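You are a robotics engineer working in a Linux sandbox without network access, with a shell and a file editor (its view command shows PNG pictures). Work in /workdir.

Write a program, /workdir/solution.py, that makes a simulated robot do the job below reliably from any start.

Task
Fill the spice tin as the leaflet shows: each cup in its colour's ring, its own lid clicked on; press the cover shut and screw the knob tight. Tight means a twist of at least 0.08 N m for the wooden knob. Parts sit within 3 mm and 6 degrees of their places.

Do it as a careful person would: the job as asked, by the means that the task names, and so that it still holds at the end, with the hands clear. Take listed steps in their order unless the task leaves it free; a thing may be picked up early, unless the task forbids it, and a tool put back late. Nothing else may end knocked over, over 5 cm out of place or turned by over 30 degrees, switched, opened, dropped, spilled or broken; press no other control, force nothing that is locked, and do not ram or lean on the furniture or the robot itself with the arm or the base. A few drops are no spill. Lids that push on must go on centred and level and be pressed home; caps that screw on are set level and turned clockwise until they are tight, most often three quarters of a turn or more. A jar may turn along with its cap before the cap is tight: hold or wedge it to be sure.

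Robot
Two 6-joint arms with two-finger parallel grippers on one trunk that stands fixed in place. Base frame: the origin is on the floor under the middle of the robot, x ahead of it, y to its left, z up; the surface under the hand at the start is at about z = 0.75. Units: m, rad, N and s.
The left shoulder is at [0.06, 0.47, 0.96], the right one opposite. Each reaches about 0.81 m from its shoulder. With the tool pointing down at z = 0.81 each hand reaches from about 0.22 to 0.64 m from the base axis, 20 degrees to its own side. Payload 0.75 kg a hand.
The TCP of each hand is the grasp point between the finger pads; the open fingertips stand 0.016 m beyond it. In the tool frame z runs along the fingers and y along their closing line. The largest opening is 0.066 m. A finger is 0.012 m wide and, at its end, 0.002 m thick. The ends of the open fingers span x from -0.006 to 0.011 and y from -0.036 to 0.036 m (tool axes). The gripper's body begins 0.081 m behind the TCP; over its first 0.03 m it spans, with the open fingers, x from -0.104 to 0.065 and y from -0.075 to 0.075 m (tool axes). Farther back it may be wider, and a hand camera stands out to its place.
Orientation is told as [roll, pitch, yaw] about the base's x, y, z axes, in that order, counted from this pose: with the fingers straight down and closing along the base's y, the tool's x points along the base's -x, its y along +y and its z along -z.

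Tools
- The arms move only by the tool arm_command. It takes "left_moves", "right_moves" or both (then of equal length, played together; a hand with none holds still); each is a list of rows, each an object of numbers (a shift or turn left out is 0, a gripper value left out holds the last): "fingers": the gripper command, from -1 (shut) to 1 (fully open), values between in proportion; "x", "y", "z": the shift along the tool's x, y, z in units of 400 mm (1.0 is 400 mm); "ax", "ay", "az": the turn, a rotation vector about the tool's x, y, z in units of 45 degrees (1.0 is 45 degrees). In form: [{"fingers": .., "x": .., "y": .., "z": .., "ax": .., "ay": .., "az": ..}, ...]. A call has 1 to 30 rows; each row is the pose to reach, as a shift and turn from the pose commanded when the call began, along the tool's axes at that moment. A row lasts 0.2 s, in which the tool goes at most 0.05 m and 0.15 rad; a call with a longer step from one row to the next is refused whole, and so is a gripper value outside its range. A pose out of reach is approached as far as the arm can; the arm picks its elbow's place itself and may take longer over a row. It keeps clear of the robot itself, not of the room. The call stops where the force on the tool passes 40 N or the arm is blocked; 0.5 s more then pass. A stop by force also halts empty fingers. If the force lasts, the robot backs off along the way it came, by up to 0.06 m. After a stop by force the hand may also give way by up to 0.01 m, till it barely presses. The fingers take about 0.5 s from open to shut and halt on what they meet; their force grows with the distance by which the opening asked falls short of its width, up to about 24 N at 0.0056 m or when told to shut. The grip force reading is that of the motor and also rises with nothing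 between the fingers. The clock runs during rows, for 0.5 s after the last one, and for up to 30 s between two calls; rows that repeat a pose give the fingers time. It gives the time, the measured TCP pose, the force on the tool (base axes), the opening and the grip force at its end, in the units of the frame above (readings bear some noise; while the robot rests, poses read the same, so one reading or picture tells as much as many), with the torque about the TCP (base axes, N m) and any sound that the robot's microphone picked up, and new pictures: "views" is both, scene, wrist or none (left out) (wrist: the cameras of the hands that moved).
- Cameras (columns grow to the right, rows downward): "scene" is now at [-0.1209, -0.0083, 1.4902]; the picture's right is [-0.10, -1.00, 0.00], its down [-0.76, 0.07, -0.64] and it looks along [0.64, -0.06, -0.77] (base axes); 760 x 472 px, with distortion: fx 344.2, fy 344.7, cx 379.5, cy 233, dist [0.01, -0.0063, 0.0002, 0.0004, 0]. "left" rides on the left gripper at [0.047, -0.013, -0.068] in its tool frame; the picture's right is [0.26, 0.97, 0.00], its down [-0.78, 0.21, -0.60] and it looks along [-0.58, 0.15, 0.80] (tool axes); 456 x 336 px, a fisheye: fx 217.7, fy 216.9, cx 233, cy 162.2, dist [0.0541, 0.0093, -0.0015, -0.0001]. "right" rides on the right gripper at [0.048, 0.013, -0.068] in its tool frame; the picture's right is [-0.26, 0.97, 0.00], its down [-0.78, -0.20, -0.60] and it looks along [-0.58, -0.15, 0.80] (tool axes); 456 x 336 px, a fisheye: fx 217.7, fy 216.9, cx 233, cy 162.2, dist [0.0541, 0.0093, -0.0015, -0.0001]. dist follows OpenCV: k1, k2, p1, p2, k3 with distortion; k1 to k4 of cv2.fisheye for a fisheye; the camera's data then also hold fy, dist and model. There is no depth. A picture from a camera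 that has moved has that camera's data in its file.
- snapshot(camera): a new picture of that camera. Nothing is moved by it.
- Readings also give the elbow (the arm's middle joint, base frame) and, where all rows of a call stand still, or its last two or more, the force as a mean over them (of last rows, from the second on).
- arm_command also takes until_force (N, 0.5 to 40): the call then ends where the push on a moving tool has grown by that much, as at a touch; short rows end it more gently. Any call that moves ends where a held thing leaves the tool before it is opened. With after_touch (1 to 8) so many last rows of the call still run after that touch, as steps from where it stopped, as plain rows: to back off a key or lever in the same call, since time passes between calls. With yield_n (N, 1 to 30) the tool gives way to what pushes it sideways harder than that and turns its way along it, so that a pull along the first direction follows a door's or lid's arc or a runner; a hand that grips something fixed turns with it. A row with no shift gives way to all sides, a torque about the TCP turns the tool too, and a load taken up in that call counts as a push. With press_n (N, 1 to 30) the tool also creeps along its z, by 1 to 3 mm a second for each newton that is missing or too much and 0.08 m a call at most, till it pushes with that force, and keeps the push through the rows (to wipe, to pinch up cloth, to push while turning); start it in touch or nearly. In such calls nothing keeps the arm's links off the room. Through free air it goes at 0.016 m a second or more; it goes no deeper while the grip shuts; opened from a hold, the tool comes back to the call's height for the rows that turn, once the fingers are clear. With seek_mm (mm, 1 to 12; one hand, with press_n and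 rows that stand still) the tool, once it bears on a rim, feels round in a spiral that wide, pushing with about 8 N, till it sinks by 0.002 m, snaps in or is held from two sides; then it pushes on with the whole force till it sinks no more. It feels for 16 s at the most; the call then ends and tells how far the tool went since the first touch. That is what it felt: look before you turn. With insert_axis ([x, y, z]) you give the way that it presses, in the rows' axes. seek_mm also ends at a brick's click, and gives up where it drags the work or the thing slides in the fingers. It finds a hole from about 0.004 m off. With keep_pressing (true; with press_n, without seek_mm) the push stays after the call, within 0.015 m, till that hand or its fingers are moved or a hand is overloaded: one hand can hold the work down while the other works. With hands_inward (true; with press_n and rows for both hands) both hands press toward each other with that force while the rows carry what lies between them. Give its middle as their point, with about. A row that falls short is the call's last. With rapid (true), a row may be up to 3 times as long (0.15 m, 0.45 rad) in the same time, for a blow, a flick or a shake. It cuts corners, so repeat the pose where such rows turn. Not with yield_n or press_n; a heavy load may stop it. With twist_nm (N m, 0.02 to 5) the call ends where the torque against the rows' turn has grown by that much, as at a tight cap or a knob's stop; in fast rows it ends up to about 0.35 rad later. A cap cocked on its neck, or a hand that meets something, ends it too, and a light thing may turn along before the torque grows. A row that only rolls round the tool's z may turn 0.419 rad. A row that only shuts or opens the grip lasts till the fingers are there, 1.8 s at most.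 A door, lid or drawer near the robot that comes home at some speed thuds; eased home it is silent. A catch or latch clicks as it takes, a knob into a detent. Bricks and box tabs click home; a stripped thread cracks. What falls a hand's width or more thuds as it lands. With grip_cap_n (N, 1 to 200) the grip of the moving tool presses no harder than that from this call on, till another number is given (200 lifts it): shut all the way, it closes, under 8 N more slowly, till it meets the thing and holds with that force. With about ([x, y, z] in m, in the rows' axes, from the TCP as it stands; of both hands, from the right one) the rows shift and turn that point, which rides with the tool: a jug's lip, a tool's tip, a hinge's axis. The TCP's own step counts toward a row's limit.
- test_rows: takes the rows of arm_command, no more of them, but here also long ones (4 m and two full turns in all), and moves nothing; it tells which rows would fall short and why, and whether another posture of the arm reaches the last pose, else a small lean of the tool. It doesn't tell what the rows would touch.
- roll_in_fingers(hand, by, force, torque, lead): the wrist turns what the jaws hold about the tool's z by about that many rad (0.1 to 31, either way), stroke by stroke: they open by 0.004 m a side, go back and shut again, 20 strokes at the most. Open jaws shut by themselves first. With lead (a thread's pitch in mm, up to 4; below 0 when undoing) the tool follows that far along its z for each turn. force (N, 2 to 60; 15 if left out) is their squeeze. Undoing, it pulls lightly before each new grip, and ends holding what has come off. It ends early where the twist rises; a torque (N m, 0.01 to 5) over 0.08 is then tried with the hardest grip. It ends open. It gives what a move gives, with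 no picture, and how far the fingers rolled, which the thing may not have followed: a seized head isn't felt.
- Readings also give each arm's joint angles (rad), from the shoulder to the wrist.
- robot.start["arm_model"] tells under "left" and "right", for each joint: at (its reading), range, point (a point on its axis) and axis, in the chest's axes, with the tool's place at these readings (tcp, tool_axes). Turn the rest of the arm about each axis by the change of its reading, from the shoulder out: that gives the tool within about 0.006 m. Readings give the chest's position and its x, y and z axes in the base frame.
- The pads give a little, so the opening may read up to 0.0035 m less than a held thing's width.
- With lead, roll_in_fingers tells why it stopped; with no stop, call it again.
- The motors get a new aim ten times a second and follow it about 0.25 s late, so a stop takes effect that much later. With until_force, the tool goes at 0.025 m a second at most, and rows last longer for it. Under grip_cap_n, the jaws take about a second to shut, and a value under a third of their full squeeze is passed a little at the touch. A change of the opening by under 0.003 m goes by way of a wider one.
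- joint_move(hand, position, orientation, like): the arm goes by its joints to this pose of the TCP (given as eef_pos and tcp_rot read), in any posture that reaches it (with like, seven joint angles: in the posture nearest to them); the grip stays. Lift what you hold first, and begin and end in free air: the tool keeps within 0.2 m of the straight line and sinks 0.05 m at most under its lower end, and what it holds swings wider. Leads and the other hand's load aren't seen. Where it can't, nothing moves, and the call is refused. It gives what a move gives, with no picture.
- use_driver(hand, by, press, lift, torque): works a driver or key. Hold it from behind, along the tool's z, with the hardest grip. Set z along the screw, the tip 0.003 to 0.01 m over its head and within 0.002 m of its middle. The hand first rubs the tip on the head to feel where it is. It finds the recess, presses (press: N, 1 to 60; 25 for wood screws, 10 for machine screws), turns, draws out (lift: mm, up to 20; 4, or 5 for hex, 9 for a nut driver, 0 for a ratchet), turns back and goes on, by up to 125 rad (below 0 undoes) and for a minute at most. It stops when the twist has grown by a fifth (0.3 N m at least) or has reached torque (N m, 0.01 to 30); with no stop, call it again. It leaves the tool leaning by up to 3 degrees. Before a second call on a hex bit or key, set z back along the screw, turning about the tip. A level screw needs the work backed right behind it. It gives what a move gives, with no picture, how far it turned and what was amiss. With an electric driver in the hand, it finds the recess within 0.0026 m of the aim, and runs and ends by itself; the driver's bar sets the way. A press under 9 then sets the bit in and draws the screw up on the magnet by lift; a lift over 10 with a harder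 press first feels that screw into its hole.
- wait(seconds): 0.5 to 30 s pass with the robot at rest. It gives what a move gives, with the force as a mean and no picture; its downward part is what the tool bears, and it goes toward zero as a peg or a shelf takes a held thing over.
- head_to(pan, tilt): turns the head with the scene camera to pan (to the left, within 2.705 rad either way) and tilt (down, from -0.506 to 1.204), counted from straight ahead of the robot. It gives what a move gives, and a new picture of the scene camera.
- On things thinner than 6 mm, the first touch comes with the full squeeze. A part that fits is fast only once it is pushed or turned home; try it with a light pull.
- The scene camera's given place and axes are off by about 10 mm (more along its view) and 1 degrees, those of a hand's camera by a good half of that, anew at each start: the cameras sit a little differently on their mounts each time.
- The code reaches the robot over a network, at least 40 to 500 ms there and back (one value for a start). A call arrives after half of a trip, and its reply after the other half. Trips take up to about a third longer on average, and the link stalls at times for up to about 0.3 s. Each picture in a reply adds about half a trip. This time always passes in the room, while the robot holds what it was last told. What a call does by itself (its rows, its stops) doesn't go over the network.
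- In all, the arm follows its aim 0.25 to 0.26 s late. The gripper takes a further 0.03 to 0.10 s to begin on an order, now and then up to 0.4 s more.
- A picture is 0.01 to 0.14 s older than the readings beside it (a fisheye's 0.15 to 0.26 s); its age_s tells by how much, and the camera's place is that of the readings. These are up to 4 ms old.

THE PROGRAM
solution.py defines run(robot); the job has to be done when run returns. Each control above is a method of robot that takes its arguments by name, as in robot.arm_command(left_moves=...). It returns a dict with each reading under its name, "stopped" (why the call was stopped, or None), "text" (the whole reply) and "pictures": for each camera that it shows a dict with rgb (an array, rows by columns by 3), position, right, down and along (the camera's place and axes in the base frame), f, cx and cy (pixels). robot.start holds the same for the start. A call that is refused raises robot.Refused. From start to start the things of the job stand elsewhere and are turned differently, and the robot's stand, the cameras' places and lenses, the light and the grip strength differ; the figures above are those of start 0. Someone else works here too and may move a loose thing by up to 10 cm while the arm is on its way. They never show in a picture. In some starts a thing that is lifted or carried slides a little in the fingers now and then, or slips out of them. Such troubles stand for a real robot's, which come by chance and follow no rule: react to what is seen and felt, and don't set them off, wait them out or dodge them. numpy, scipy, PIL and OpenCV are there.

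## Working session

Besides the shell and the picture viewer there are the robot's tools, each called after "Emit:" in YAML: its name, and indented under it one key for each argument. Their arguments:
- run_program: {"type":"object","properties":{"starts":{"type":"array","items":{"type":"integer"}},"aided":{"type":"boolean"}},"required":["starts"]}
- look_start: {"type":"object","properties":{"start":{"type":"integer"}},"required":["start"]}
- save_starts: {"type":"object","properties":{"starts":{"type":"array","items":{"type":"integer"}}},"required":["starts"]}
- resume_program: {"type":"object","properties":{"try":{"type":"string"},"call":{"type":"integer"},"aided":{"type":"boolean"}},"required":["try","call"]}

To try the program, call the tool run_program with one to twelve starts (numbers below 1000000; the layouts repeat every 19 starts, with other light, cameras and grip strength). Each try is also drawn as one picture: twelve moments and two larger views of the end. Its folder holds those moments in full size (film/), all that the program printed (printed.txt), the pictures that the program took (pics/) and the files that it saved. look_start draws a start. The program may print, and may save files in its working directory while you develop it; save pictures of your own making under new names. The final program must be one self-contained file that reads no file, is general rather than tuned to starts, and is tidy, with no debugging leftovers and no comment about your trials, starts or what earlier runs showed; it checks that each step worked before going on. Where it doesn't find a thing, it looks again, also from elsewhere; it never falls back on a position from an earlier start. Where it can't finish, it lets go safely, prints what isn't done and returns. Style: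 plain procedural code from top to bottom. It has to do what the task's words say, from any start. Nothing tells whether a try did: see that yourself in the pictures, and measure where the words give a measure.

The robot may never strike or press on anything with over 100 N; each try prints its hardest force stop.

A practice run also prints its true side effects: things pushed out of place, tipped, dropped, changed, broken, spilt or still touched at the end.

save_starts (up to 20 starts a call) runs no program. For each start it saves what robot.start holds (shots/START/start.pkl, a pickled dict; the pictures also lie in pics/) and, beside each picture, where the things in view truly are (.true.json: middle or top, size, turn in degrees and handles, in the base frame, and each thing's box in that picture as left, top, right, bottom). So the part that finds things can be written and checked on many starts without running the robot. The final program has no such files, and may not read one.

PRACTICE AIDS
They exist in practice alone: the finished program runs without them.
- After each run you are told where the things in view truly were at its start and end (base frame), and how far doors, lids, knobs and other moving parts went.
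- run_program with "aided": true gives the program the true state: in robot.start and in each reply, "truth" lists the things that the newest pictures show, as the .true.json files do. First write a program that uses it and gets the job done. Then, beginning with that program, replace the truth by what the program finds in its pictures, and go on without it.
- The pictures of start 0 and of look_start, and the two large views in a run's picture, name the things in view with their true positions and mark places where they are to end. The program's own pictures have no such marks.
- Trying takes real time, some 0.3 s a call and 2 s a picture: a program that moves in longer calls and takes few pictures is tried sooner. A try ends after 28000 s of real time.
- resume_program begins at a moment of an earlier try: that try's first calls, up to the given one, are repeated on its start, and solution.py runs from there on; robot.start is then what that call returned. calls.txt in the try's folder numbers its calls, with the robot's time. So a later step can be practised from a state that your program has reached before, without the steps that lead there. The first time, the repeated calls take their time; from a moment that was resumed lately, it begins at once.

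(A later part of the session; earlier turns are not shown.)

```bash
cd /workdir; ls; ls src dev runs; wc -l src/*.py; cat src/00_head.py src/10_geom.py
```

```text
dev
mont.py
pics
runs
shots
show.py
show2.py
solution.py
src
start0
dev:
ba1.pkl
ba1.py
ba2.py
base.py
build.sh
cal0.pkl
cal0.py
cam.py
col.py
col2.py
core.py
e1.py
e10.py
e2.py
e3.py
e4.py
e5.py
e6.py
e7.py
e8.py
e9.py
fing.py
fing2.py
fit.py
fr.py
fr2.py
fr3.py
g1.py
geo.py
k1.py
kin.py
lag.py
lag2.py
lay.pkl
lay.py
lg.py
lib0.py
logger.py
m1.py
m2.py
m3.py
m4.py
os.py
pg.py
pl.py
sp1.py
sp2.py
sp3.py
sv.py
t1.py
t2.py
t3.py
t4.py
t5.py
t6.py
v1.py
view.py
vp.py

runs:
002_start0
003_start0
004_start0
005_start0
005_start1
005_start2
006_start0
007_start0
007_start1
007_start10
007_start11
007_start2
007_start3
007_start4
007_start5
007_start6
007_start7
007_start8
007_start9
008_start12
008_start13
008_start14
008_start15
008_start16
008_start17
008_start18
009_start12
009_start15
009_start6
010_start22
010_start24
010_start31
010_start33
010_start34
011_start0
012_start1
013_start1
014_start1
015_start1
016_start1
017_start1
018_start1
019_start1

src:
00_head.py
10_geom.py
20_vision.py
25_things.py
28_tin.py
30_motion.py
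35_plan.py
36_grips.py
40_survey.py
50_handle.py
   62 src/00_head.py
  111 src/10_geom.py
  301 src/20_vision.py
  109 src/25_things.py
   41 src/28_tin.py
  112 src/30_motion.py
   75 src/35_plan.py
   53 src/36_grips.py
   85 src/40_survey.py
   90 src/50_handle.py
 1039 total
"""Fills the tea spice tin as its leaflet shows: pestle and spoon, cups, lids, cover, knob."""
import cv2
import numpy as np
from scipy.ndimage import gaussian_filter1d
from scipy.spatial.transform import Rotation

# The robot (m, rad).
HANDS = ('left', 'right')
UP = np.array([0.0, 0.0, 1.0])
FINGERS_DOWN = np.diag([-1.0, 1.0, -1.0])
SHOULDER = {'left': np.array([0.06, 0.47, 0.96]), 'right': np.array([0.06, -0.47, 0.96])}
UPPER_ARM, FOREARM, HAND_LENGTH = np.array([0.05955, 0.0, 0.3]), 0.3, 0.2
REACH = 0.6
STIFFNESS = np.array([60, 240, 230, 60, 70, 18])
PLATFORM_EDGE, PLATFORM_TOP = 0.176, 0.833
OPEN = 0.066
FINGERTIP, PAD = np.array([0.003, 0.0, 0.0157]), np.array([0.0025, 0.0, 0.0117])
# A finger's cross-sections: z, x of its back and front, y of its inner and outer side beyond half the opening.
FINGER = np.array([[0.0157, -0.0012, 0.0078, 0.0, 0.0025], [-0.033, -0.0185, 0.0195, 0.004, 0.0235],
                   [-0.046, -0.023, 0.0245, 0.005, 0.029], [-0.052, -0.025, 0.032, 0.006, 0.031],
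                   [-0.066, -0.029, 0.035, 0.006, 0.035]])
# The undersides of the rail, the camera and the housing opposite it: middle and half size.
HAND_BODY = (([0, 0, -0.068], (0.025, 0.075, 0)), ([0.053, 0, -0.063], (0, 0.025, 0)),
             ([0.066, 0, -0.074], (0, 0.025, 0)), ([-0.081, 0, -0.098], (0.025, 0.025, 0)))
# The straight edges by which a hand's camera sees a finger: start, end, outward direction, points.
FINGER_EDGES = (([0.0065, 0.00019, 0.01575], [-0.0008, 0.00011, 0.0154], [0, 0, 1], 6),
                ([-0.00216, 0.00052, 0.0125], [-0.02252, 0.00602, -0.045], [-1, 0, 0], 20),
                ([0.00922, 0.00403, 0.013], [0.01714, 0.01945, -0.025], [0, 1, 0.3], 20))
EDGE_NOISE = 0.6

# The kit. Heights in the tin count from the top of its ring plate; a loose part's from its foot.
COLOURS = ('black', 'yellow', 'brown', 'red', 'green', 'blue', 'orange')
# How the parts look beside a mat of (200, 200, 200).
PAINT = {'red': (165, 45, 43), 'orange': (200, 119, 58), 'yellow': (198, 172, 60), 'brown': (120, 86, 65),
         'green': (73, 143, 88), 'blue': (58, 94, 163), 'black': (54, 54, 55), 'brass': (145, 110, 42),
         'wooden': (58, 45, 40), 'steel': (130, 130, 130)}
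RING_BEARING = {'red': 90, 'yellow': 30, 'brown': -30, 'green': -90, 'orange': -150, 'blue': 150}
RING_PITCH, RING_RADIUS = 0.064, 0.0309
TIN_INNER, TIN_OUTER, RIM_Z, MAT_Z = 0.099, 0.102, 0.046, -0.021
PLATE_HEIGHT, TABLE_Z = 0.779, -0.031
PROFILE = {'cup': [(24, 0), (24, 41.5), (23.5, 42)], 'lid': [(27, 0), (27, 11.3), (26.3, 12)],
           'pestle': [(7, 0), (7, 18), (5.5, 45), (7, 50.5), (7, 54.5), (3.6, 58)], 'spoon': [(3.5, 0), (3.5, 30)],
           'cover': [(105, 0), (105, 11.7), (13, 11.7), (13, 22), (11.5, 23.5), (2.5, 23.5), (2.5, 31.5)],
           'knob': [(9.5, 0), (9.5, 12), (14.6, 15), (14.8, 24), (11, 28)]}
CREASES = {'cup': [], 'lid': [1], 'pestle': [], 'spoon': [], 'cover': [1, 2, 3], 'knob': [3, 4]}
SIZE = {'cup': (0.024, 0.042), 'lid': (0.027, 0.012), 'pestle': (0.007, 0.058), 'spoon': (0.0095, 0.057),
        'cover': (0.105, 0.012), 'knob': (0.015, 0.028)}
# Where a part is gripped: the height of the pads above its foot, and its width there.
GRIP = {'cup': (0.032, 0.048), 'lid': (0.007, 0.054), 'pestle': (0.051, 0.014), 'spoon': (0.044, 0.002),
        'cover': (0.018, 0.026), 'knob': (0.0185, 0.0296)}
SEAT_Z = {'cup': -0.017, 'lid': 0.019, 'pestle': -0.016, 'spoon': -0.016, 'cover': 0.037, 'knob': 0.0605}
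SMALL_HOLE = {'pestle': (-0.0425, 0.0736), 'spoon': (-0.0425, -0.0736)}
CUP_INNER = 0.0221
BOWL_MIDDLE, BOWL_SIZE = np.array([0, 0, 0.043]), np.array([0.0093, 0, 0.0135])
PARTS = ([('brass', 'spoon'), ('brass', 'pestle')] + [(colour, kind) for kind in ('cup', 'lid') for colour in COLOURS]
         + [('steel', 'cover'), ('wooden', 'knob')])

state = {}


class Unfinished(Exception):
    pass


# ---------------------------------------------------------------- poses and the arm's kinematics

def turn(vector):
    return cv2.Rodrigues(np.asarray(vector, float))[0]


def about(axis, angle):
    c, s = np.cos(angle), np.sin(angle)
    return np.array({'y': [[c, 0, s], [0, 1, 0], [-s, 0, c]], 'z': [[c, -s, 0], [s, c, 0], [0, 0, 1]]}[axis])


def pose(place=(0, 0, 0), axes=np.eye(3)):
    result = np.eye(4)
    result[:3, :3], result[:3, 3] = axes, place
    return result


def nudge(start, change):
    """The pose shifted by change[:3] and turned about its own origin by change[3:], in base axes."""
    return pose(start[:3, 3] + change[:3], turn(change[3:]) @ start[:3, :3])


def change_between(start, end):
    return np.r_[end[:3, 3] - start[:3, 3], Rotation.from_matrix(end[:3, :3] @ start[:3, :3].T).as_rotvec()]


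def raised(start, height):
    return pose(start[:3, 3] + height * UP, start[:3, :3])


def carried(frame, points):
    return points @ frame[:3, :3].T + frame[:3, 3]


def unit(vectors):
    return vectors / (np.linalg.norm(vectors, axis=-1, keepdims=True) + 1e-12)


def tilt_of(frame):
    return np.arccos(min(1, frame[2, 2]))


def tool_axes(yaw, lean=0.0):
    """Fingers down, the camera looking toward yaw, the fingertips swung that way by lean."""
    return about('z', yaw) @ about('y', -lean) @ FINGERS_DOWN


def forward(hand, q):
    upper = about('z', q[0]) @ about('y', q[1])
    lower = upper @ about('y', q[2])
    axes = lower @ about('z', q[3]) @ about('y', q[4]) @ about('z', q[5])
    return pose(SHOULDER[hand] + upper @ UPPER_ARM + FOREARM * lower[:, 2] + HAND_LENGTH * axes[:, 2], axes)


def inverse(hand, tool):
    wrist = tool[:3, 3] - HAND_LENGTH * tool[:3, 2] - SHOULDER[hand]
    upper, kink = np.linalg.norm(UPPER_ARM), np.arctan2(UPPER_ARM[0], UPPER_ARM[2])
    bend = np.arccos(np.clip((wrist @ wrist - upper ** 2 - FOREARM ** 2) / (2 * upper * FOREARM), -1, 1))
    waist = np.arctan2(wrist[1], wrist[0])
    shoulder = (np.arctan2(np.hypot(*wrist[:2]), wrist[2]) - kink
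                - np.arctan2(FOREARM * np.sin(bend), upper + FOREARM * np.cos(bend)))
    rest = (about('z', waist) @ about('y', shoulder + bend + kink)).T @ tool[:3, :3]
    return np.array([waist, shoulder, bend + kink, np.arctan2(rest[1, 2], rest[0, 2]),
                     np.arccos(np.clip(rest[2, 2], -1, 1)), np.arctan2(rest[2, 1], -rest[2, 0])])


def slopes(function, at, step=1e-5):
    """How the pose function(at) changes with each of its numbers."""
    start = function(at)
    return np.column_stack([change_between(start, function(at + step * e)) / step for e in np.eye(len(at))])


# ---------------------------------------------------------------- calibration
# state['calib'] holds, for each arm, six joint offsets and six errors of the camera's mount, then the tin's x, y, z, yaw.

def offsets(hand, calib=None):
    first = 12 * HANDS.index(hand)
    return (state['calib'] if calib is None else calib)[first:first + 12]


def read_joints(hand):
    reading = state['reading']
    axes = Rotation.from_euler('xyz', reading[hand + '_tcp_rot']).as_matrix() @ FINGERS_DOWN
    return inverse(hand, pose(reading[hand + '_eef_pos'], axes))


def tool_pose(hand):
    return forward(hand, read_joints(hand) + offsets(hand)[:6])


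def mount_pose(hand, calib=None):
    return nudge(state['mount'][hand], offsets(hand, calib)[6:])


def camera_pose(hand, q, calib=None):
    return forward(hand, q + offsets(hand, calib)[:6]) @ mount_pose(hand, calib)


def tin_pose(calib=None):
    x, y, z, yaw = (state['calib'] if calib is None else calib)[24:]
    return pose([x, y, z], about('z', yaw))


def learn(slope, prior, change, posterior):
    """Kalman step: a fit with this prior spread has moved a pose that depends on the calibration by slope."""
    gain = state['spread'] @ slope.T @ np.linalg.inv(prior)
    state['calib'] = state['calib'] + gain @ change
    spread = state['spread'] + gain @ (posterior - prior) @ gain.T
    state['spread'] = (spread + spread.T) / 2
```

```bash
cd /workdir; cat src/20_vision.py src/25_things.py
```

```text
# ---------------------------------------------------------------- cameras

def make_view(picture, frame, hand=None, q=None, gap=None):
    return dict(image=picture['rgb'].astype(np.float32), frame=frame, hand=hand, q=q, gap=gap, dist=picture['dist'],
                focal=np.array([picture['f'], picture['fy']]), middle=np.array([picture['cx'], picture['cy']]),
                fisheye=picture['model'] == 'fisheye')


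def given_frame(picture):
    axes = np.column_stack([picture['right'], picture['down'], picture['along']])
    return pose(picture['position'], Rotation.from_matrix(axes).as_matrix())


def project(view, points):
    local, k = (points - view['frame'][:3, 3]) @ view['frame'][:3, :3], view['dist']
    if view['fisheye']:
        across = np.hypot(local[..., 0], local[..., 1]) + 1e-12
        angle = np.minimum(np.arctan2(across, local[..., 2]), 1.5)
        a2 = angle ** 2
        flat = local[..., :2] * (angle * (1 + a2 * (k[0] + a2 * (k[1] + a2 * (k[2] + a2 * k[3])))) / across)[..., None]
    else:
        x, y = np.moveaxis(local[..., :2] / np.maximum(local[..., 2:], 1e-3), -1, 0)
        r2 = np.minimum(x * x + y * y, 3)
        grow = 1 + r2 * (k[0] + r2 * (k[1] + r2 * k[4]))
        flat = np.stack([x * grow + 2 * k[2] * x * y + k[3] * (r2 + 2 * x * x),
                         y * grow + 2 * k[3] * x * y + k[2] * (r2 + 2 * y * y)], -1)
    return flat * view['focal'] + view['middle']


def sample(image, pixels):
    flat = pixels.reshape(-1, 2).astype(np.float32)
    padded = np.concatenate([flat, np.zeros((2000 - len(flat) % 2000, 2), np.float32)]).reshape(-1, 2000, 2)
    values = cv2.remap(image, padded, None, cv2.INTER_LINEAR).reshape((-1,) + image.shape[2:])
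    return values[:len(flat)].reshape(pixels.shape[:-1] + image.shape[2:])


def finger_slices(gap, count):
    """The corners of each finger's cross-sections, in the tool frame: finger, slice, corner, xyz."""
    z = np.linspace(FINGER[0, 0], FINGER[-1, 0], count)
    back, front, inner, outer = (np.interp(-z, -FINGER[:, 0], FINGER[:, i]) for i in range(1, 5))
    one = np.stack([np.stack([x, gap / 2 + y, z], -1)
                    for x, y in ((back, inner), (front, inner), (front, outer), (back, outer))], 1)
    return np.stack([one, one * [1, -1, 1]])


def clear_pixels(view):
    """1 where the picture shows the room, 0 at its border and behind the hand's own fingers."""
    if 'clear' not in view:
        height, width = view['image'].shape[:2]
        clear = np.zeros((height, width), np.uint8)
        if view['fisheye']:
            cv2.circle(clear, (width // 2, height // 2), width // 2 + 8, 1, -1)
            own = dict(view, frame=mount_pose(view['hand']))
            for finger in project(own, finger_slices(view['gap'], 24)).round().astype(np.int32):
                for near, far in zip(finger, finger[1:]):
                    cv2.fillConvexPoly(clear, cv2.convexHull(np.vstack([near, far])), 0)
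        else:
            clear[:] = 1
        view['clear'] = cv2.erode(clear, np.ones((7, 7)), borderValue=0).astype(np.float32)
    return view['clear']


# ---------------------------------------------------------------- outlines of things
# An outline has a row for each point: place, direction of the edge, direction away from the thing, the thing's tint.

def tint_of(colour):
    """The way in RGB in which a thing of this colour differs from its surroundings."""
    if colour in ('black', 'wooden'):
        return -unit(np.ones(3))
    return unit(PAINT[colour] - np.mean(PAINT[colour])) if colour else np.zeros(3)


def spokes(count):
    angles = (np.arange(count) + 0.5) * 2 * np.pi / count
    return np.stack([np.cos(angles), np.sin(angles), 0 * angles], -1)


def outline_rows(points, along, outward, colour=None):
    return np.hstack(np.broadcast_arrays(points, along, outward, tint_of(colour)))


def circle(radius, z, colour=None, centre=(0, 0, 0), count=None):
    out = spokes(count or int(np.clip(radius * 2400, 20, 150)))
    return outline_rows(centre + radius * out + z * UP, np.cross(UP, out), out, colour)


def flanks(bottom, top, eye, colour=None, count=8):
    """The two lines that bound a cone between the circles bottom and top, each given as (radius, z)."""
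    (r0, z0), (r1, z1) = bottom, top
    cosine = (r0 + (r1 - r0) * (eye[2] - z0) / (z1 - z0)) / (np.hypot(*eye[:2]) + 1e-9)
    rows = [np.zeros((0, 12))]
    for side in (-1, 1) if abs(cosine) < 0.95 else ():
        out = about('z', np.arctan2(eye[1], eye[0]) + side * np.arccos(cosine))[:, 0]
        start, along = r0 * out + z0 * UP, (r1 - r0) * out + (z1 - z0) * UP
        rows.append(outline_rows(start + (np.arange(count)[:, None] + 0.5) / count * along, unit(along), out, colour))
    return np.vstack(rows)


def lathe(profile, eye, colour=None, creases=()):
    """The outline of a turned body with this profile of (radius, z) from its foot up, and the creases named."""
    profile = np.array(profile)
    faces = unit(np.diff(np.vstack([profile[:1] * [0, 1], profile, profile[-1:] * [0, 1]]), axis=0)[:, ::-1] * [1, -1])
    parts = [flanks(a, b, eye, colour, int(np.clip(600 * (b[1] - a[1]), 2, 10)))
             for a, b in zip(profile, profile[1:]) if b[1] > a[1]]
    for i, (radius, z) in enumerate(profile):
        rows = circle(radius, z, colour)
        normals = [rows[:, 6:9] * face[0] + UP * face[1] for face in faces[i:i + 2]]
        lower, upper = (((eye - rows[:, :3]) * normal).sum(1) > 0 for normal in normals)
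        rows[:, 6:9] = sum(normals)
        rows[lower & upper, 9:] = 0
        parts.append(rows[(lower != upper) | lower & (i in creases)])
    rows = np.vstack(parts)
    rays = rows[:, None, :3] + np.geomspace(0.0005, 0.04, 20)[:, None] * unit(eye - rows[:, :3])[:, None]
    body = np.interp(rays[..., 2], profile[:, 1], profile[:, 0], 0, 0)
    return rows[(np.hypot(rays[..., 0], rays[..., 1]) > body - 0.0002).all(1)]


def blocked(points, eye, frame, radius, z0, z1):
    """Which points does a cylinder hide from the eye?"""
    back = np.linalg.inv(frame)
    points, eye = carried(back, points), carried(back, eye)
    ray = eye - points
    ends = (np.array([[z0], [z1]]) - points[:, 2]) / (ray[:, 2] + 1e-12)
    first, last = np.maximum(ends.min(0), 0), np.minimum(ends.max(0), 1)
    nearest = np.clip(-(points * ray)[:, :2].sum(1) / ((ray[:, :2] ** 2).sum(1) + 1e-12), first, last)
    return (first < last) & (np.linalg.norm(points[:, :2] + nearest[:, None] * ray[:, :2], axis=1) < radius)


def behind_tin_wall(points, eye, tin):
    back = np.linalg.inv(tin)
    points, eye = carried(back, points), carried(back, eye)
    at_rim = points + (eye - points) * ((RIM_Z - points[:, 2]) / (eye[2] - points[:, 2]))[:, None]
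    inside = np.hypot(*points[:, :2].T) < TIN_INNER + 0.001
    return (points[:, 2] < RIM_Z - 0.002) & np.where(inside, np.hypot(*at_rim[:, :2].T) > TIN_INNER - 0.001,
                                                      blocked(points, eye, np.eye(4), TIN_OUTER, -1, RIM_Z))


def visible_outline(view, shape, frame, hidden):
    eye = view['frame'][:3, 3]
    rows = shape(carried(np.linalg.inv(frame), eye))
    points = carried(frame, rows[:, :3])
    return rows[(sample(clear_pixels(view), project(view, points)) > 0.99) & ~hidden(points, eye)]


def drawn(view, rows, frame):
    """The outline's pixels, and there its outward normals in the picture."""
    points = carried(frame, rows[:, :3])
    pixels = project(view, points)
    along, outward = (project(view, points + 1e-4 * rows[:, i:i + 3] @ frame[:3, :3].T) - pixels for i in (3, 6))
    normals = unit(along[:, ::-1] * [1, -1])
    return pixels, normals * np.where((normals * outward).sum(1) < 0, -1, 1)[:, None]


# ---------------------------------------------------------------- fitting outlines to a picture

def edge_worth(gradient, tints):
    """From 0 to 1: how much a colour gradient across the outline looks like the thing's edge."""
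    size = np.linalg.norm(gradient, axis=-1)
    agreement = -(gradient * tints).sum(-1) / (size + 1)
    return size / (size + 10) * np.where(tints.any(-1), np.clip(0.6 + 2 * agreement, 0.15, 1), 0.8)


def find_edges(view, pixels, normals, tints, reach):
    """For each outline point, how far along its normal the likeliest edge lies, and that edge's worth."""
    steps = np.arange(-reach - 2.5, reach + 2.6, 0.5)
    line = pixels[:, None] + steps[None, :, None] * normals[:, None]
    sideways = (normals[:, ::-1] * [1, -1])[:, None]
    profile = sum(sample(view['image'], line + k * sideways) for k in (-1, 0, 1)) / 3
    gradient = 2 * gaussian_filter1d(profile, 1.2, axis=1, order=1)
    size = np.linalg.norm(gradient, axis=-1)
    before, after = np.roll(size, 1, 1), np.roll(size, -1, 1)
    worth = edge_worth(gradient, tints[:, None]) * (size >= before) * (size > after) * (np.abs(steps) <= reach)
    best = np.arange(len(pixels)), (worth ** 2 * np.exp(-(steps / reach) ** 2)).argmax(1)
    fraction = 0.5 * (before[best] - after[best]) / np.minimum(before[best] - 2 * size[best] + after[best], -1e-6)
    return steps[best[1]] + 0.5 * np.clip(fraction, -1, 1), worth[best]


def fit_outline(view, shape, expected, prior, hidden, start=None, reaches=(4, 3, 2, 1.5)):
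    """The pose near the expected one in which the outline lies on the picture's edges.

    Returns it with its covariance, the share of the outline that lies on an edge, and the number of such points."""
    weight = np.linalg.inv(prior)
    change = np.zeros(6) if start is None else change_between(expected, start)
    for reach in reaches:
        frame = nudge(expected, change)
        rows = visible_outline(view, shape, frame, hidden)
        if len(rows) < 6:
            return expected, prior, 0.0, 0
        pixels, normals = drawn(view, rows, frame)
        distance, worth = find_edges(view, pixels, normals, rows[:, 9:], reach)
        slope = np.column_stack([((project(view, carried(nudge(frame, 1e-5 * e), rows[:, :3])) - pixels)
                                  * normals).sum(1) / 1e-5 for e in np.eye(6)])
        step = np.zeros(6)
        for softness in np.linspace(0.6, 0.25, 6) * reach:
            trust = worth ** 2 / (1 + ((distance - slope @ step) / softness) ** 2) ** 2 / EDGE_NOISE ** 2
            information = slope.T @ (slope * trust[:, None]) + weight
            step = np.linalg.solve(information, slope.T @ (trust * distance) - weight @ change)
        change = change + step
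    on_edge = (np.abs(distance - slope @ step) < 0.8) & (worth > 0.2)
    return nudge(expected, change), np.linalg.inv(information), on_edge.mean(), int(on_edge.sum())


def outline_scores(view, rows, frame, shifts, blur, like=None):
    """For each shift, how well the outline lies on edges and, given a likeness picture, round its own colour."""
    if blur not in view:
        smooth = cv2.GaussianBlur(view['image'], (0, 0), blur) * (0.5 + blur) / 8
        view[blur] = cv2.Sobel(smooth, -1, 1, 0), cv2.Sobel(smooth, -1, 0, 1)
    rows = rows[::1 + len(rows) // 90]
    normals = drawn(view, rows, frame)[1]
    pixels = project(view, carried(frame, rows[:, :3]) + shifts[:, None])
    gradient = sample(view[blur][0], pixels) * normals[:, :1] + sample(view[blur][1], pixels) * normals[:, 1:]
    clear = sample(clear_pixels(view), pixels)
    worth = edge_worth(gradient, rows[:, 9:])
    if like is not None:
        inside, outside = (sample(like, pixels + side * (1 + blur) * normals) for side in (-1, 1))
        worth *= np.where(rows[:, 9:].any(1), np.sqrt(inside) * (1 - 0.6 * outside), np.sqrt(inside.mean(1))[:, None])
    return (worth * clear).sum(1) / (0.8 * clear.sum(1) + 0.2 * len(rows))


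def search_outline(view, shape, frames, shifts, hidden, blur, like=None):
    """Of these poses, each tried with all these shifts, the one whose outline fits best."""
    best = (-np.inf, frames[0])
    for frame in frames:
        rows = visible_outline(view, shape, frame, hidden)
        if len(rows) >= 6:
            score = outline_scores(view, rows, frame, shifts, blur, like)
            if score.max() > best[0]:
                best = (score.max(), pose(frame[:3, 3] + shifts[score.argmax()], frame[:3, :3]))
    return best[1]


def grid(*reaches, step):
    """Shifts along x, y and z, each out to its reach either way."""
    ticks = [np.arange(-round(reach / step), round(reach / step) + 1) * step for reach in reaches]
    return np.stack(np.meshgrid(*ticks, indexing='ij'), -1).reshape(-1, 3)


def nothing_hidden(points, eye):
    return np.zeros(len(points), bool)


def finger_outline(gap):
    rows = []
    for side in (np.array([1, 1, 1]), np.array([1, -1, 1])):
        for start, end, outward, count in FINGER_EDGES:
            points = np.linspace(start, end, count) + [0, gap / 2, 0]
            rows.append(outline_rows(points * side, unit(np.subtract(end, start) * side), outward * side, 'black'))
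    return np.vstack(rows)


def calibrate_on_fingers(view, search):
    """Learn where the camera sits on its hand from where it sees the open fingers."""
    hand, rows = view['hand'], finger_outline(view['gap'])
    own = dict(view, frame=mount_pose(hand), clear=np.ones(view['image'].shape[:2], np.float32))
    slope = slopes(lambda calib: own['frame'] @ np.linalg.inv(mount_pose(hand, calib)), state['calib'])
    prior = slope @ state['spread'] @ slope.T + np.diag([0.0002] * 3 + [0.003] * 3) ** 2
    start = None
    if search:
        shifts = grid(0.0105, 0.0105, 0.015, step=0.0015)
        start = search_outline(own, lambda eye: rows, [np.eye(4)], shifts, nothing_hidden, 1.2)
    seen, posterior, share, _ = fit_outline(own, lambda eye: rows, np.eye(4), prior, nothing_hidden, start)
    if share > 0.55:
        learn(slope, prior, change_between(np.eye(4), seen), posterior)
        view['frame'] = camera_pose(hand, view['q'])
        view.pop('clear', None)
    return share > 0.55


def ring_centre(colour):
    return np.zeros(3) if colour == 'black' else RING_PITCH * about('z', np.radians(RING_BEARING[colour]))[:, 0]


def rings_outline(eye):
    return np.vstack([circle(RING_RADIUS, 0, colour, ring_centre(colour), 60) for colour in COLOURS])


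def search_rings(view, tin, reach, yaws):
    """The tin's pose within reach of this one in which its rings lie best on bands of their colours."""
    step, margin = 0.002, 0.1
    ticks = np.arange(-round((reach + margin) / step), round((reach + margin) / step) + 1) * step
    plane = np.stack(np.meshgrid(ticks, ticks, [0], indexing='ij'), -1)[:, :, 0]
    top = sample(view['image'], project(view, plane + tin[:3, 3]))
    chroma = top - top.mean(-1, keepdims=True)
    strength = np.linalg.norm(chroma, axis=-1)
    likeness = {colour: (np.clip(chroma @ tint_of(colour) / (strength + 1), 0, 1) ** 12
                         * np.minimum(strength / 45, 1)).astype(np.float32) for colour in RING_BEARING}
    border, best = round(reach / step), (-np.inf, tin)
    patch = plane[border:len(plane) - border, border:len(plane) - border]
    for yaw in yaws:
        score = 0
        for colour, like in likeness.items():
            radius = np.linalg.norm(patch - about('z', yaw) @ ring_centre(colour), axis=-1)
            band, hole = np.exp(-((radius - 0.0285) / 0.003) ** 2), radius < 0.022
            kernel = (band / band.sum() - hole / hole.sum()).astype(np.float32)
            score = score + np.sqrt(np.maximum(cv2.matchTemplate(like, kernel, cv2.TM_CCORR), 0))
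        if score.max() > best[0]:
            shift = (np.array(np.unravel_index(score.argmax(), score.shape)) - border) * step
            best = (score.max(), pose(tin[:3, 3] + [*shift, 0], about('z', yaw)))
    return best[1]


# ---------------------------------------------------------------- finding things

def shape_of(part, in_hand=False):
    """The part's outline as a function of the eye's place in its frame."""
    colour, kind = part
    tint = None if in_hand and colour != 'brass' else colour

    def outline(eye):
        rows = lathe(np.array(PROFILE[kind]) / 1000, eye, tint, CREASES[kind])
        if kind == 'cup':
            mouth = circle(CUP_INNER, SIZE[kind][1])
            rows = np.vstack([rows, mouth[mouth[:, 6:9] @ unit(eye - SIZE[kind][1] * UP) > -0.15]])
        if kind == 'spoon':
            out, along = spokes(36)[:, [0, 2, 1]], np.cross(UP, spokes(36))[:, [0, 2, 1]]
            bowl = outline_rows(BOWL_MIDDLE + out * BOWL_SIZE, unit(along * BOWL_SIZE), out, colour)
            rows = np.vstack([rows[rows[:, 2] < 0.028], bowl[bowl[:, 2] > 0.032]])
        return rows[rows[:, 2] > 0.02] if colour == 'brass' and not in_hand else rows
    return outline


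def likeness(view, part):
    """From 0 to 1, how much each pixel has the part's colour."""
    colour, kind = part
    if colour == 'steel':
        return np.ones(view['image'].shape[:2], np.float32)
    seen, paint = np.log((view['image'] + 8) / view['white']), np.log(np.add(PAINT[colour], 8) / 200)
    chroma, wanted = seen[..., ::2] - seen[..., 1:2], paint[::2] - paint[1]
    strength = np.linalg.norm(wanted)
    along, across = chroma @ unit(wanted) - 0.9 * strength, chroma @ (unit(wanted)[::-1] * [1, -1])
    shade = seen.max(-1) - paint.max() + (0.45 if kind == 'cup' else 0)
    return np.exp(-0.5 * ((along / (0.08 + 0.3 * strength)) ** 2 + (across / (0.08 + 0.07 * strength)) ** 2
                          + (shade / 0.4) ** 2)).astype(np.float32)


def paint_out(view, points):
    hull = cv2.convexHull(project(view, points).round().astype(np.int32))
    cv2.fillConvexPoly(clear_pixels(view), hull, 0)


def corners_of(frame, radius, z0, z1):
    return carried(frame, np.vstack([radius * spokes(24) + z * UP for z in (z0, z1)]))


def upright(part, place):
    """The part standing at this place as the kit is laid out: the spoon's bowl broad across the tin's y."""
    return pose(place, tin_pose()[:3, :3] @ about('z', -np.pi / 2 if part[1] == 'spoon' else 0))


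def table_places(step):
    """The places on the table, at the mat's height, that neither the tin nor the leaflet takes."""
    local = grid(0.27, 0.6, 0, step=step) + [0.02, -0.02, MAT_Z]
    places = carried(tin_pose(), local)
    return places[(np.hypot(*local[:, :2].T) > TIN_OUTER + 0.005) & (leaflet_distance(local) > 0.005)
                  & (places[:, 0] > PLATFORM_EDGE - 0.02)]


def leaflet_distance(local):
    """From points in the tin's frame to the leaflet that leans back behind the mat."""
    x, y, z = np.moveaxis(local, -1, 0)
    return np.max([0.94 * (0.165 - x) + 0.34 * (z - TABLE_Z), np.abs(y - 0.15) - 0.22, z - 0.26], axis=0)


def apart_from(places, part, others):
    """Which places leave this part clear of the others, given as {part: pose}."""
    free = np.hypot(*(places - tin_pose()[:3, 3])[:, :2].T) > TIN_OUTER + SIZE[part[1]][0] - 0.008
    for other, frame in others.items():
        if other != part:
            free &= np.hypot(*(places - frame[:3, 3])[:, :2].T) > SIZE[part[1]][0] + SIZE[other[1]][0] - 0.012
    return free


def place_scores(view, part, places):
    """How well the picture shows the part standing at each of these places."""
    like, scores, (radius, height) = likeness(view, part), np.zeros(len(places)), SIZE[part[1]]
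    body = np.vstack([0.6 * radius * spokes(5) + z * height * UP for z in (0.5, 0.8)])
    pixels = project(view, places[:, None] + body)
    likely = np.flatnonzero((sample(like, pixels) * sample(clear_pixels(view), pixels)).mean(1) > 0.12)
    cells = np.unique((places[likely] / (0.2 * np.linalg.norm(view['frame'][:3, 3] - tin_pose()[:3, 3]))).round(),
                      axis=0, return_inverse=True)[1].ravel()
    for cell in np.unique(cells):
        chosen = likely[cells == cell]
        frame = upright(part, places[chosen].mean(0))
        rows = shape_of(part)(carried(np.linalg.inv(frame), view['frame'][:3, 3]))
        scores[chosen] = outline_scores(view, rows, frame, places[chosen] - frame[:3, 3],
                                        1.0 if view['fisheye'] else 0.6, like)
    return scores


def spot_things(view, wanted, known):
    """Where the picture shows the wanted parts, given as {part: places to try}; the plainest is taken first."""
    view = dict(view, clear=clear_pixels(view).copy())
    paint_out(view, corners_of(tin_pose(), TIN_OUTER + 0.002, MAT_Z, RIM_Z))
    for y in np.arange(-0.8, 0.8, 0.05):
        paint_out(view, grid(0.03, 0.03, 0, step=0.03) + [PLATFORM_EDGE - 0.025, y, PLATFORM_TOP])
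    for part, frame in known.items():
        paint_out(view, corners_of(frame, SIZE[part[1]][0], 0, SIZE[part[1]][1]))
    first = {part: place_scores(view, part, places) for part, places in wanted.items()}
    found = {}
    for part in sorted(wanted, key=lambda part: -first[part].max(initial=0)):
        places = wanted[part][first[part] > 0.1]
        places = places[apart_from(places, part, {**known, **found})]
        scores = place_scores(view, part, places)
        state.setdefault('scores', {})[part] = scores.max(initial=0)
        if scores.max(initial=0) > 0.15:
            found[part] = upright(part, places[scores.argmax()])
            paint_out(view, corners_of(found[part], SIZE[part[1]][0], 0, SIZE[part[1]][1]))
    return found
```

```bash
cd /workdir; cat src/28_tin.py src/30_motion.py
```

```text
def where(part):
    return tin_pose() @ state['placed'][part] if part in state['placed'] else state['loose'].get(part)


def known_things(but=None):
    return {part: where(part) for part in PARTS if part != but and where(part) is not None}


def hidden_by(things):
    """The test for points that the tin's wall, the robot's platform or one of these things hides."""
    def hidden(points, eye):
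        at_platform = points + (eye - points) * ((PLATFORM_TOP - points[:, 2]) / (eye[2] - points[:, 2]))[:, None]
        result = behind_tin_wall(points, eye, tin_pose()) | (at_platform[:, 0] < PLATFORM_EDGE + 0.003)
        for (_, kind), frame in things.items():
            result |= blocked(points, eye, frame, SIZE[kind][0] + 0.001, 0, SIZE[kind][1] + 0.001)
        return result
    return hidden


def mat_colour(view):
    points = carried(tin_pose(), np.vstack([radius * spokes(60) + MAT_Z * UP for radius in (0.13, 0.15)]))
    pixels = project(view, points[~behind_tin_wall(points, view['frame'][:3, 3], tin_pose())])
    return np.percentile(sample(view['image'], pixels)[sample(clear_pixels(view), pixels) > 0.99], 70, axis=0)


def calibrate_on_tin(view, things, search=False):
    """Learn from the tin's rings in a hand's picture, and set the picture's camera as they tell."""
    hand, tin = view['hand'], tin_pose()
    slope = slopes(lambda calib: view['frame'] @ np.linalg.inv(camera_pose(hand, view['q'], calib)) @ tin_pose(calib),
                   state['calib'])
    prior = slope @ state['spread'] @ slope.T + np.diag([0.0006] * 3 + [0.002] * 3) ** 2
    start = search_rings(view, tin, 0.05, np.radians([-6, -3, 0, 3, 6])) if search else None
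    seen, posterior, share, count = fit_outline(view, rings_outline, tin, prior, hidden_by(things), start)
    state['fit'] = (share, count, change_between(tin, seen))
    if share < 0.6 or count < 25:
        return False
    learn(slope, prior, change_between(tin, seen), posterior)
    view['frame'] = tin_pose() @ np.linalg.inv(seen) @ view['frame']
    return True


# ---------------------------------------------------------------- moving the arms

def wrist_of(hand, tool):
    return tool[..., :3, 3] - HAND_LENGTH * tool[..., :3, 2] - SHOULDER[hand]


def band_and_sag(q):
    """Each joint's dead band, and how far the arm's weight pulls it from its motor's aim."""
    reach = (about('y', q[1]) @ UPPER_ARM)[0] + FOREARM * np.sin(q[1] + q[2]) - 0.45
    lean = (about('y', q[1] + q[2]) @ about('z', q[3]) @ about('y', q[4]))[0, 2]
    return (np.array([4.2, 11.7 + 22 * reach, 6.7, 1.9, 1.2, 5.3]) / 1000,
            np.array([0, 16 + 55 * reach + 5 * lean, 7.5, 0, 1.2 + 8 * lean, 0]) / 1000)


def row_between(start, end):
    step = change_between(np.eye(4), np.linalg.inv(start) @ end) / ([0.4] * 3 + [np.pi / 4] * 3)
    return dict(zip(('x', 'y', 'z', 'ax', 'ay', 'az'), step.tolist()))


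def command(hand, rows, **options):
    state['reading'] = state['robot'].arm_command(**{hand + '_moves': rows}, **options)
    return state['reading']


def give(hand, q):
    """How far each motor's aim must lead its joint for the fingers to push straight down with one newton."""
    return -slopes(lambda q: forward(hand, q) @ pose(PAD), q)[2] / STIFFNESS


def follow(hand, path, gap=None, push=0.0, **options):
    """Take the tool through these poses, pushing down at the end with so many newtons.

    Each motor's aim leads its joint by the dead band, in the way that it goes."""
    first = q = read_joints(hand)
    slack = state['slack'][hand]
    aim = q - band_and_sag(q)[1] + slack
    aims = [forward(hand, aim)]
    for tool, force in zip(path, np.linspace(0, push, len(path) + 1)[1:]):
        goal = inverse(hand, tool) - offsets(hand)[:6]
        band, sag = band_and_sag(goal)
        lead = force * give(hand, goal) if force else 0
        slack = np.clip(slack + 25 * (goal - q) + lead, -0.85 * band, 0.85 * band)
        q, aim = goal, goal - sag + slack + lead
        last, step = aims[-1], change_between(aims[-1], forward(hand, aim))
        count = int(max(np.linalg.norm(step[:3]) / 0.047, np.linalg.norm(step[3:]) / 0.143)) + 1
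        aims += [nudge(last, step * (i + 1) / count) for i in range(count)]
    aims.append(aims[-1])
    for i in range(0, len(aims) - 1, 30):
        rows = [row_between(aims[i], end) for end in aims[i + 1:i + 31]]
        if gap is not None:
            rows[0]['fingers'] = 2 * gap / OPEN - 1
        if command(hand, rows, **options)['stopped']:
            state['slack'][hand] = np.zeros(6)
            return False
    q = read_joints(hand)
    band, sag = band_and_sag(q)
    left = aim + sag - q
    dragged = (np.abs(slack) > 0.84 * band) & ((q - first) * np.sign(slack) > 0.0008) & (len(aims) < 7)
    state['slack'][hand] = left if push else np.where(dragged, np.sign(slack) * band, np.clip(left, -band, band))
    return True


def line(start, end, step=0.02):
    change = change_between(start, end)
    count = int(max(np.linalg.norm(change[:3]) / step, np.linalg.norm(change[3:]) / 0.12)) + 1
    return [nudge(start, change * (i + 1) / count) for i in range(count)]


def glide(hand, goal, step=0.02, **options):
    return follow(hand, line(tool_pose(hand), goal, step), **options)


def settle(hand, goal, point=FINGERTIP, within=0.0005):
    """Correct until this point of the tool is where it lies in the goal pose."""
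    for _ in range(4):
        miss = carried(tool_pose(hand), point) - carried(goal, point)
        if np.linalg.norm(miss * [1, 1, 0.5]) < within or not glide(hand, goal):
            break


def work_fingers(hand, gap, **options):
    command(hand, [{'fingers': 2 * gap / OPEN - 1}, {}], **options)
    return state['reading'][hand + '_finger_gap']


def levelled(frame):
    axis = np.cross(frame[:3, 2], UP)
    return nudge(frame, np.r_[0, 0, 0, unit(axis) * tilt_of(frame)])


def arch(hand, start, goal, held=None, bulge=0.03, draw_in=0.0):
    """A way between two poses: the wrist goes over a flat arch and turns within its range, a held thing stays level."""
    q0, q1, w0, w1 = inverse(hand, start), inverse(hand, goal), wrist_of(hand, start), wrist_of(hand, goal)
    count = int(max((np.linalg.norm(w1 - w0) + 2 * draw_in) / 0.025, np.abs(q1 - q0).max() / 0.09)) + 3
    path = []
    for t in np.arange(1, count) / count:
        t = (t + t * t * (3 - 2 * t)) / 2
        wrist = w0 + t * (w1 - w0) + bulge * np.sin(np.pi * t) * UP
        radius = min(np.hypot(*wrist[:2]) - draw_in * np.sin(np.pi * t), np.sqrt(REACH ** 2 - wrist[2] ** 2))
        wrist[:2] = radius * unit(wrist[:2])
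        q = np.r_[inverse(hand, pose(SHOULDER[hand] + wrist + HAND_LENGTH * UP))[:3], (q0 + t * (q1 - q0))[3:]]
        axes = forward(hand, q)[:3, :3]
        if held is not None:
            axes = levelled(pose(axes=axes) @ held)[:3, :3] @ held[:3, :3].T
        path.append(pose(SHOULDER[hand] + wrist + HAND_LENGTH * axes[:, 2], axes))
    return path + [goal]


def park_pose(hand):
    return pose(SHOULDER[hand] + [0.26, 0, 0.04], FINGERS_DOWN)
```

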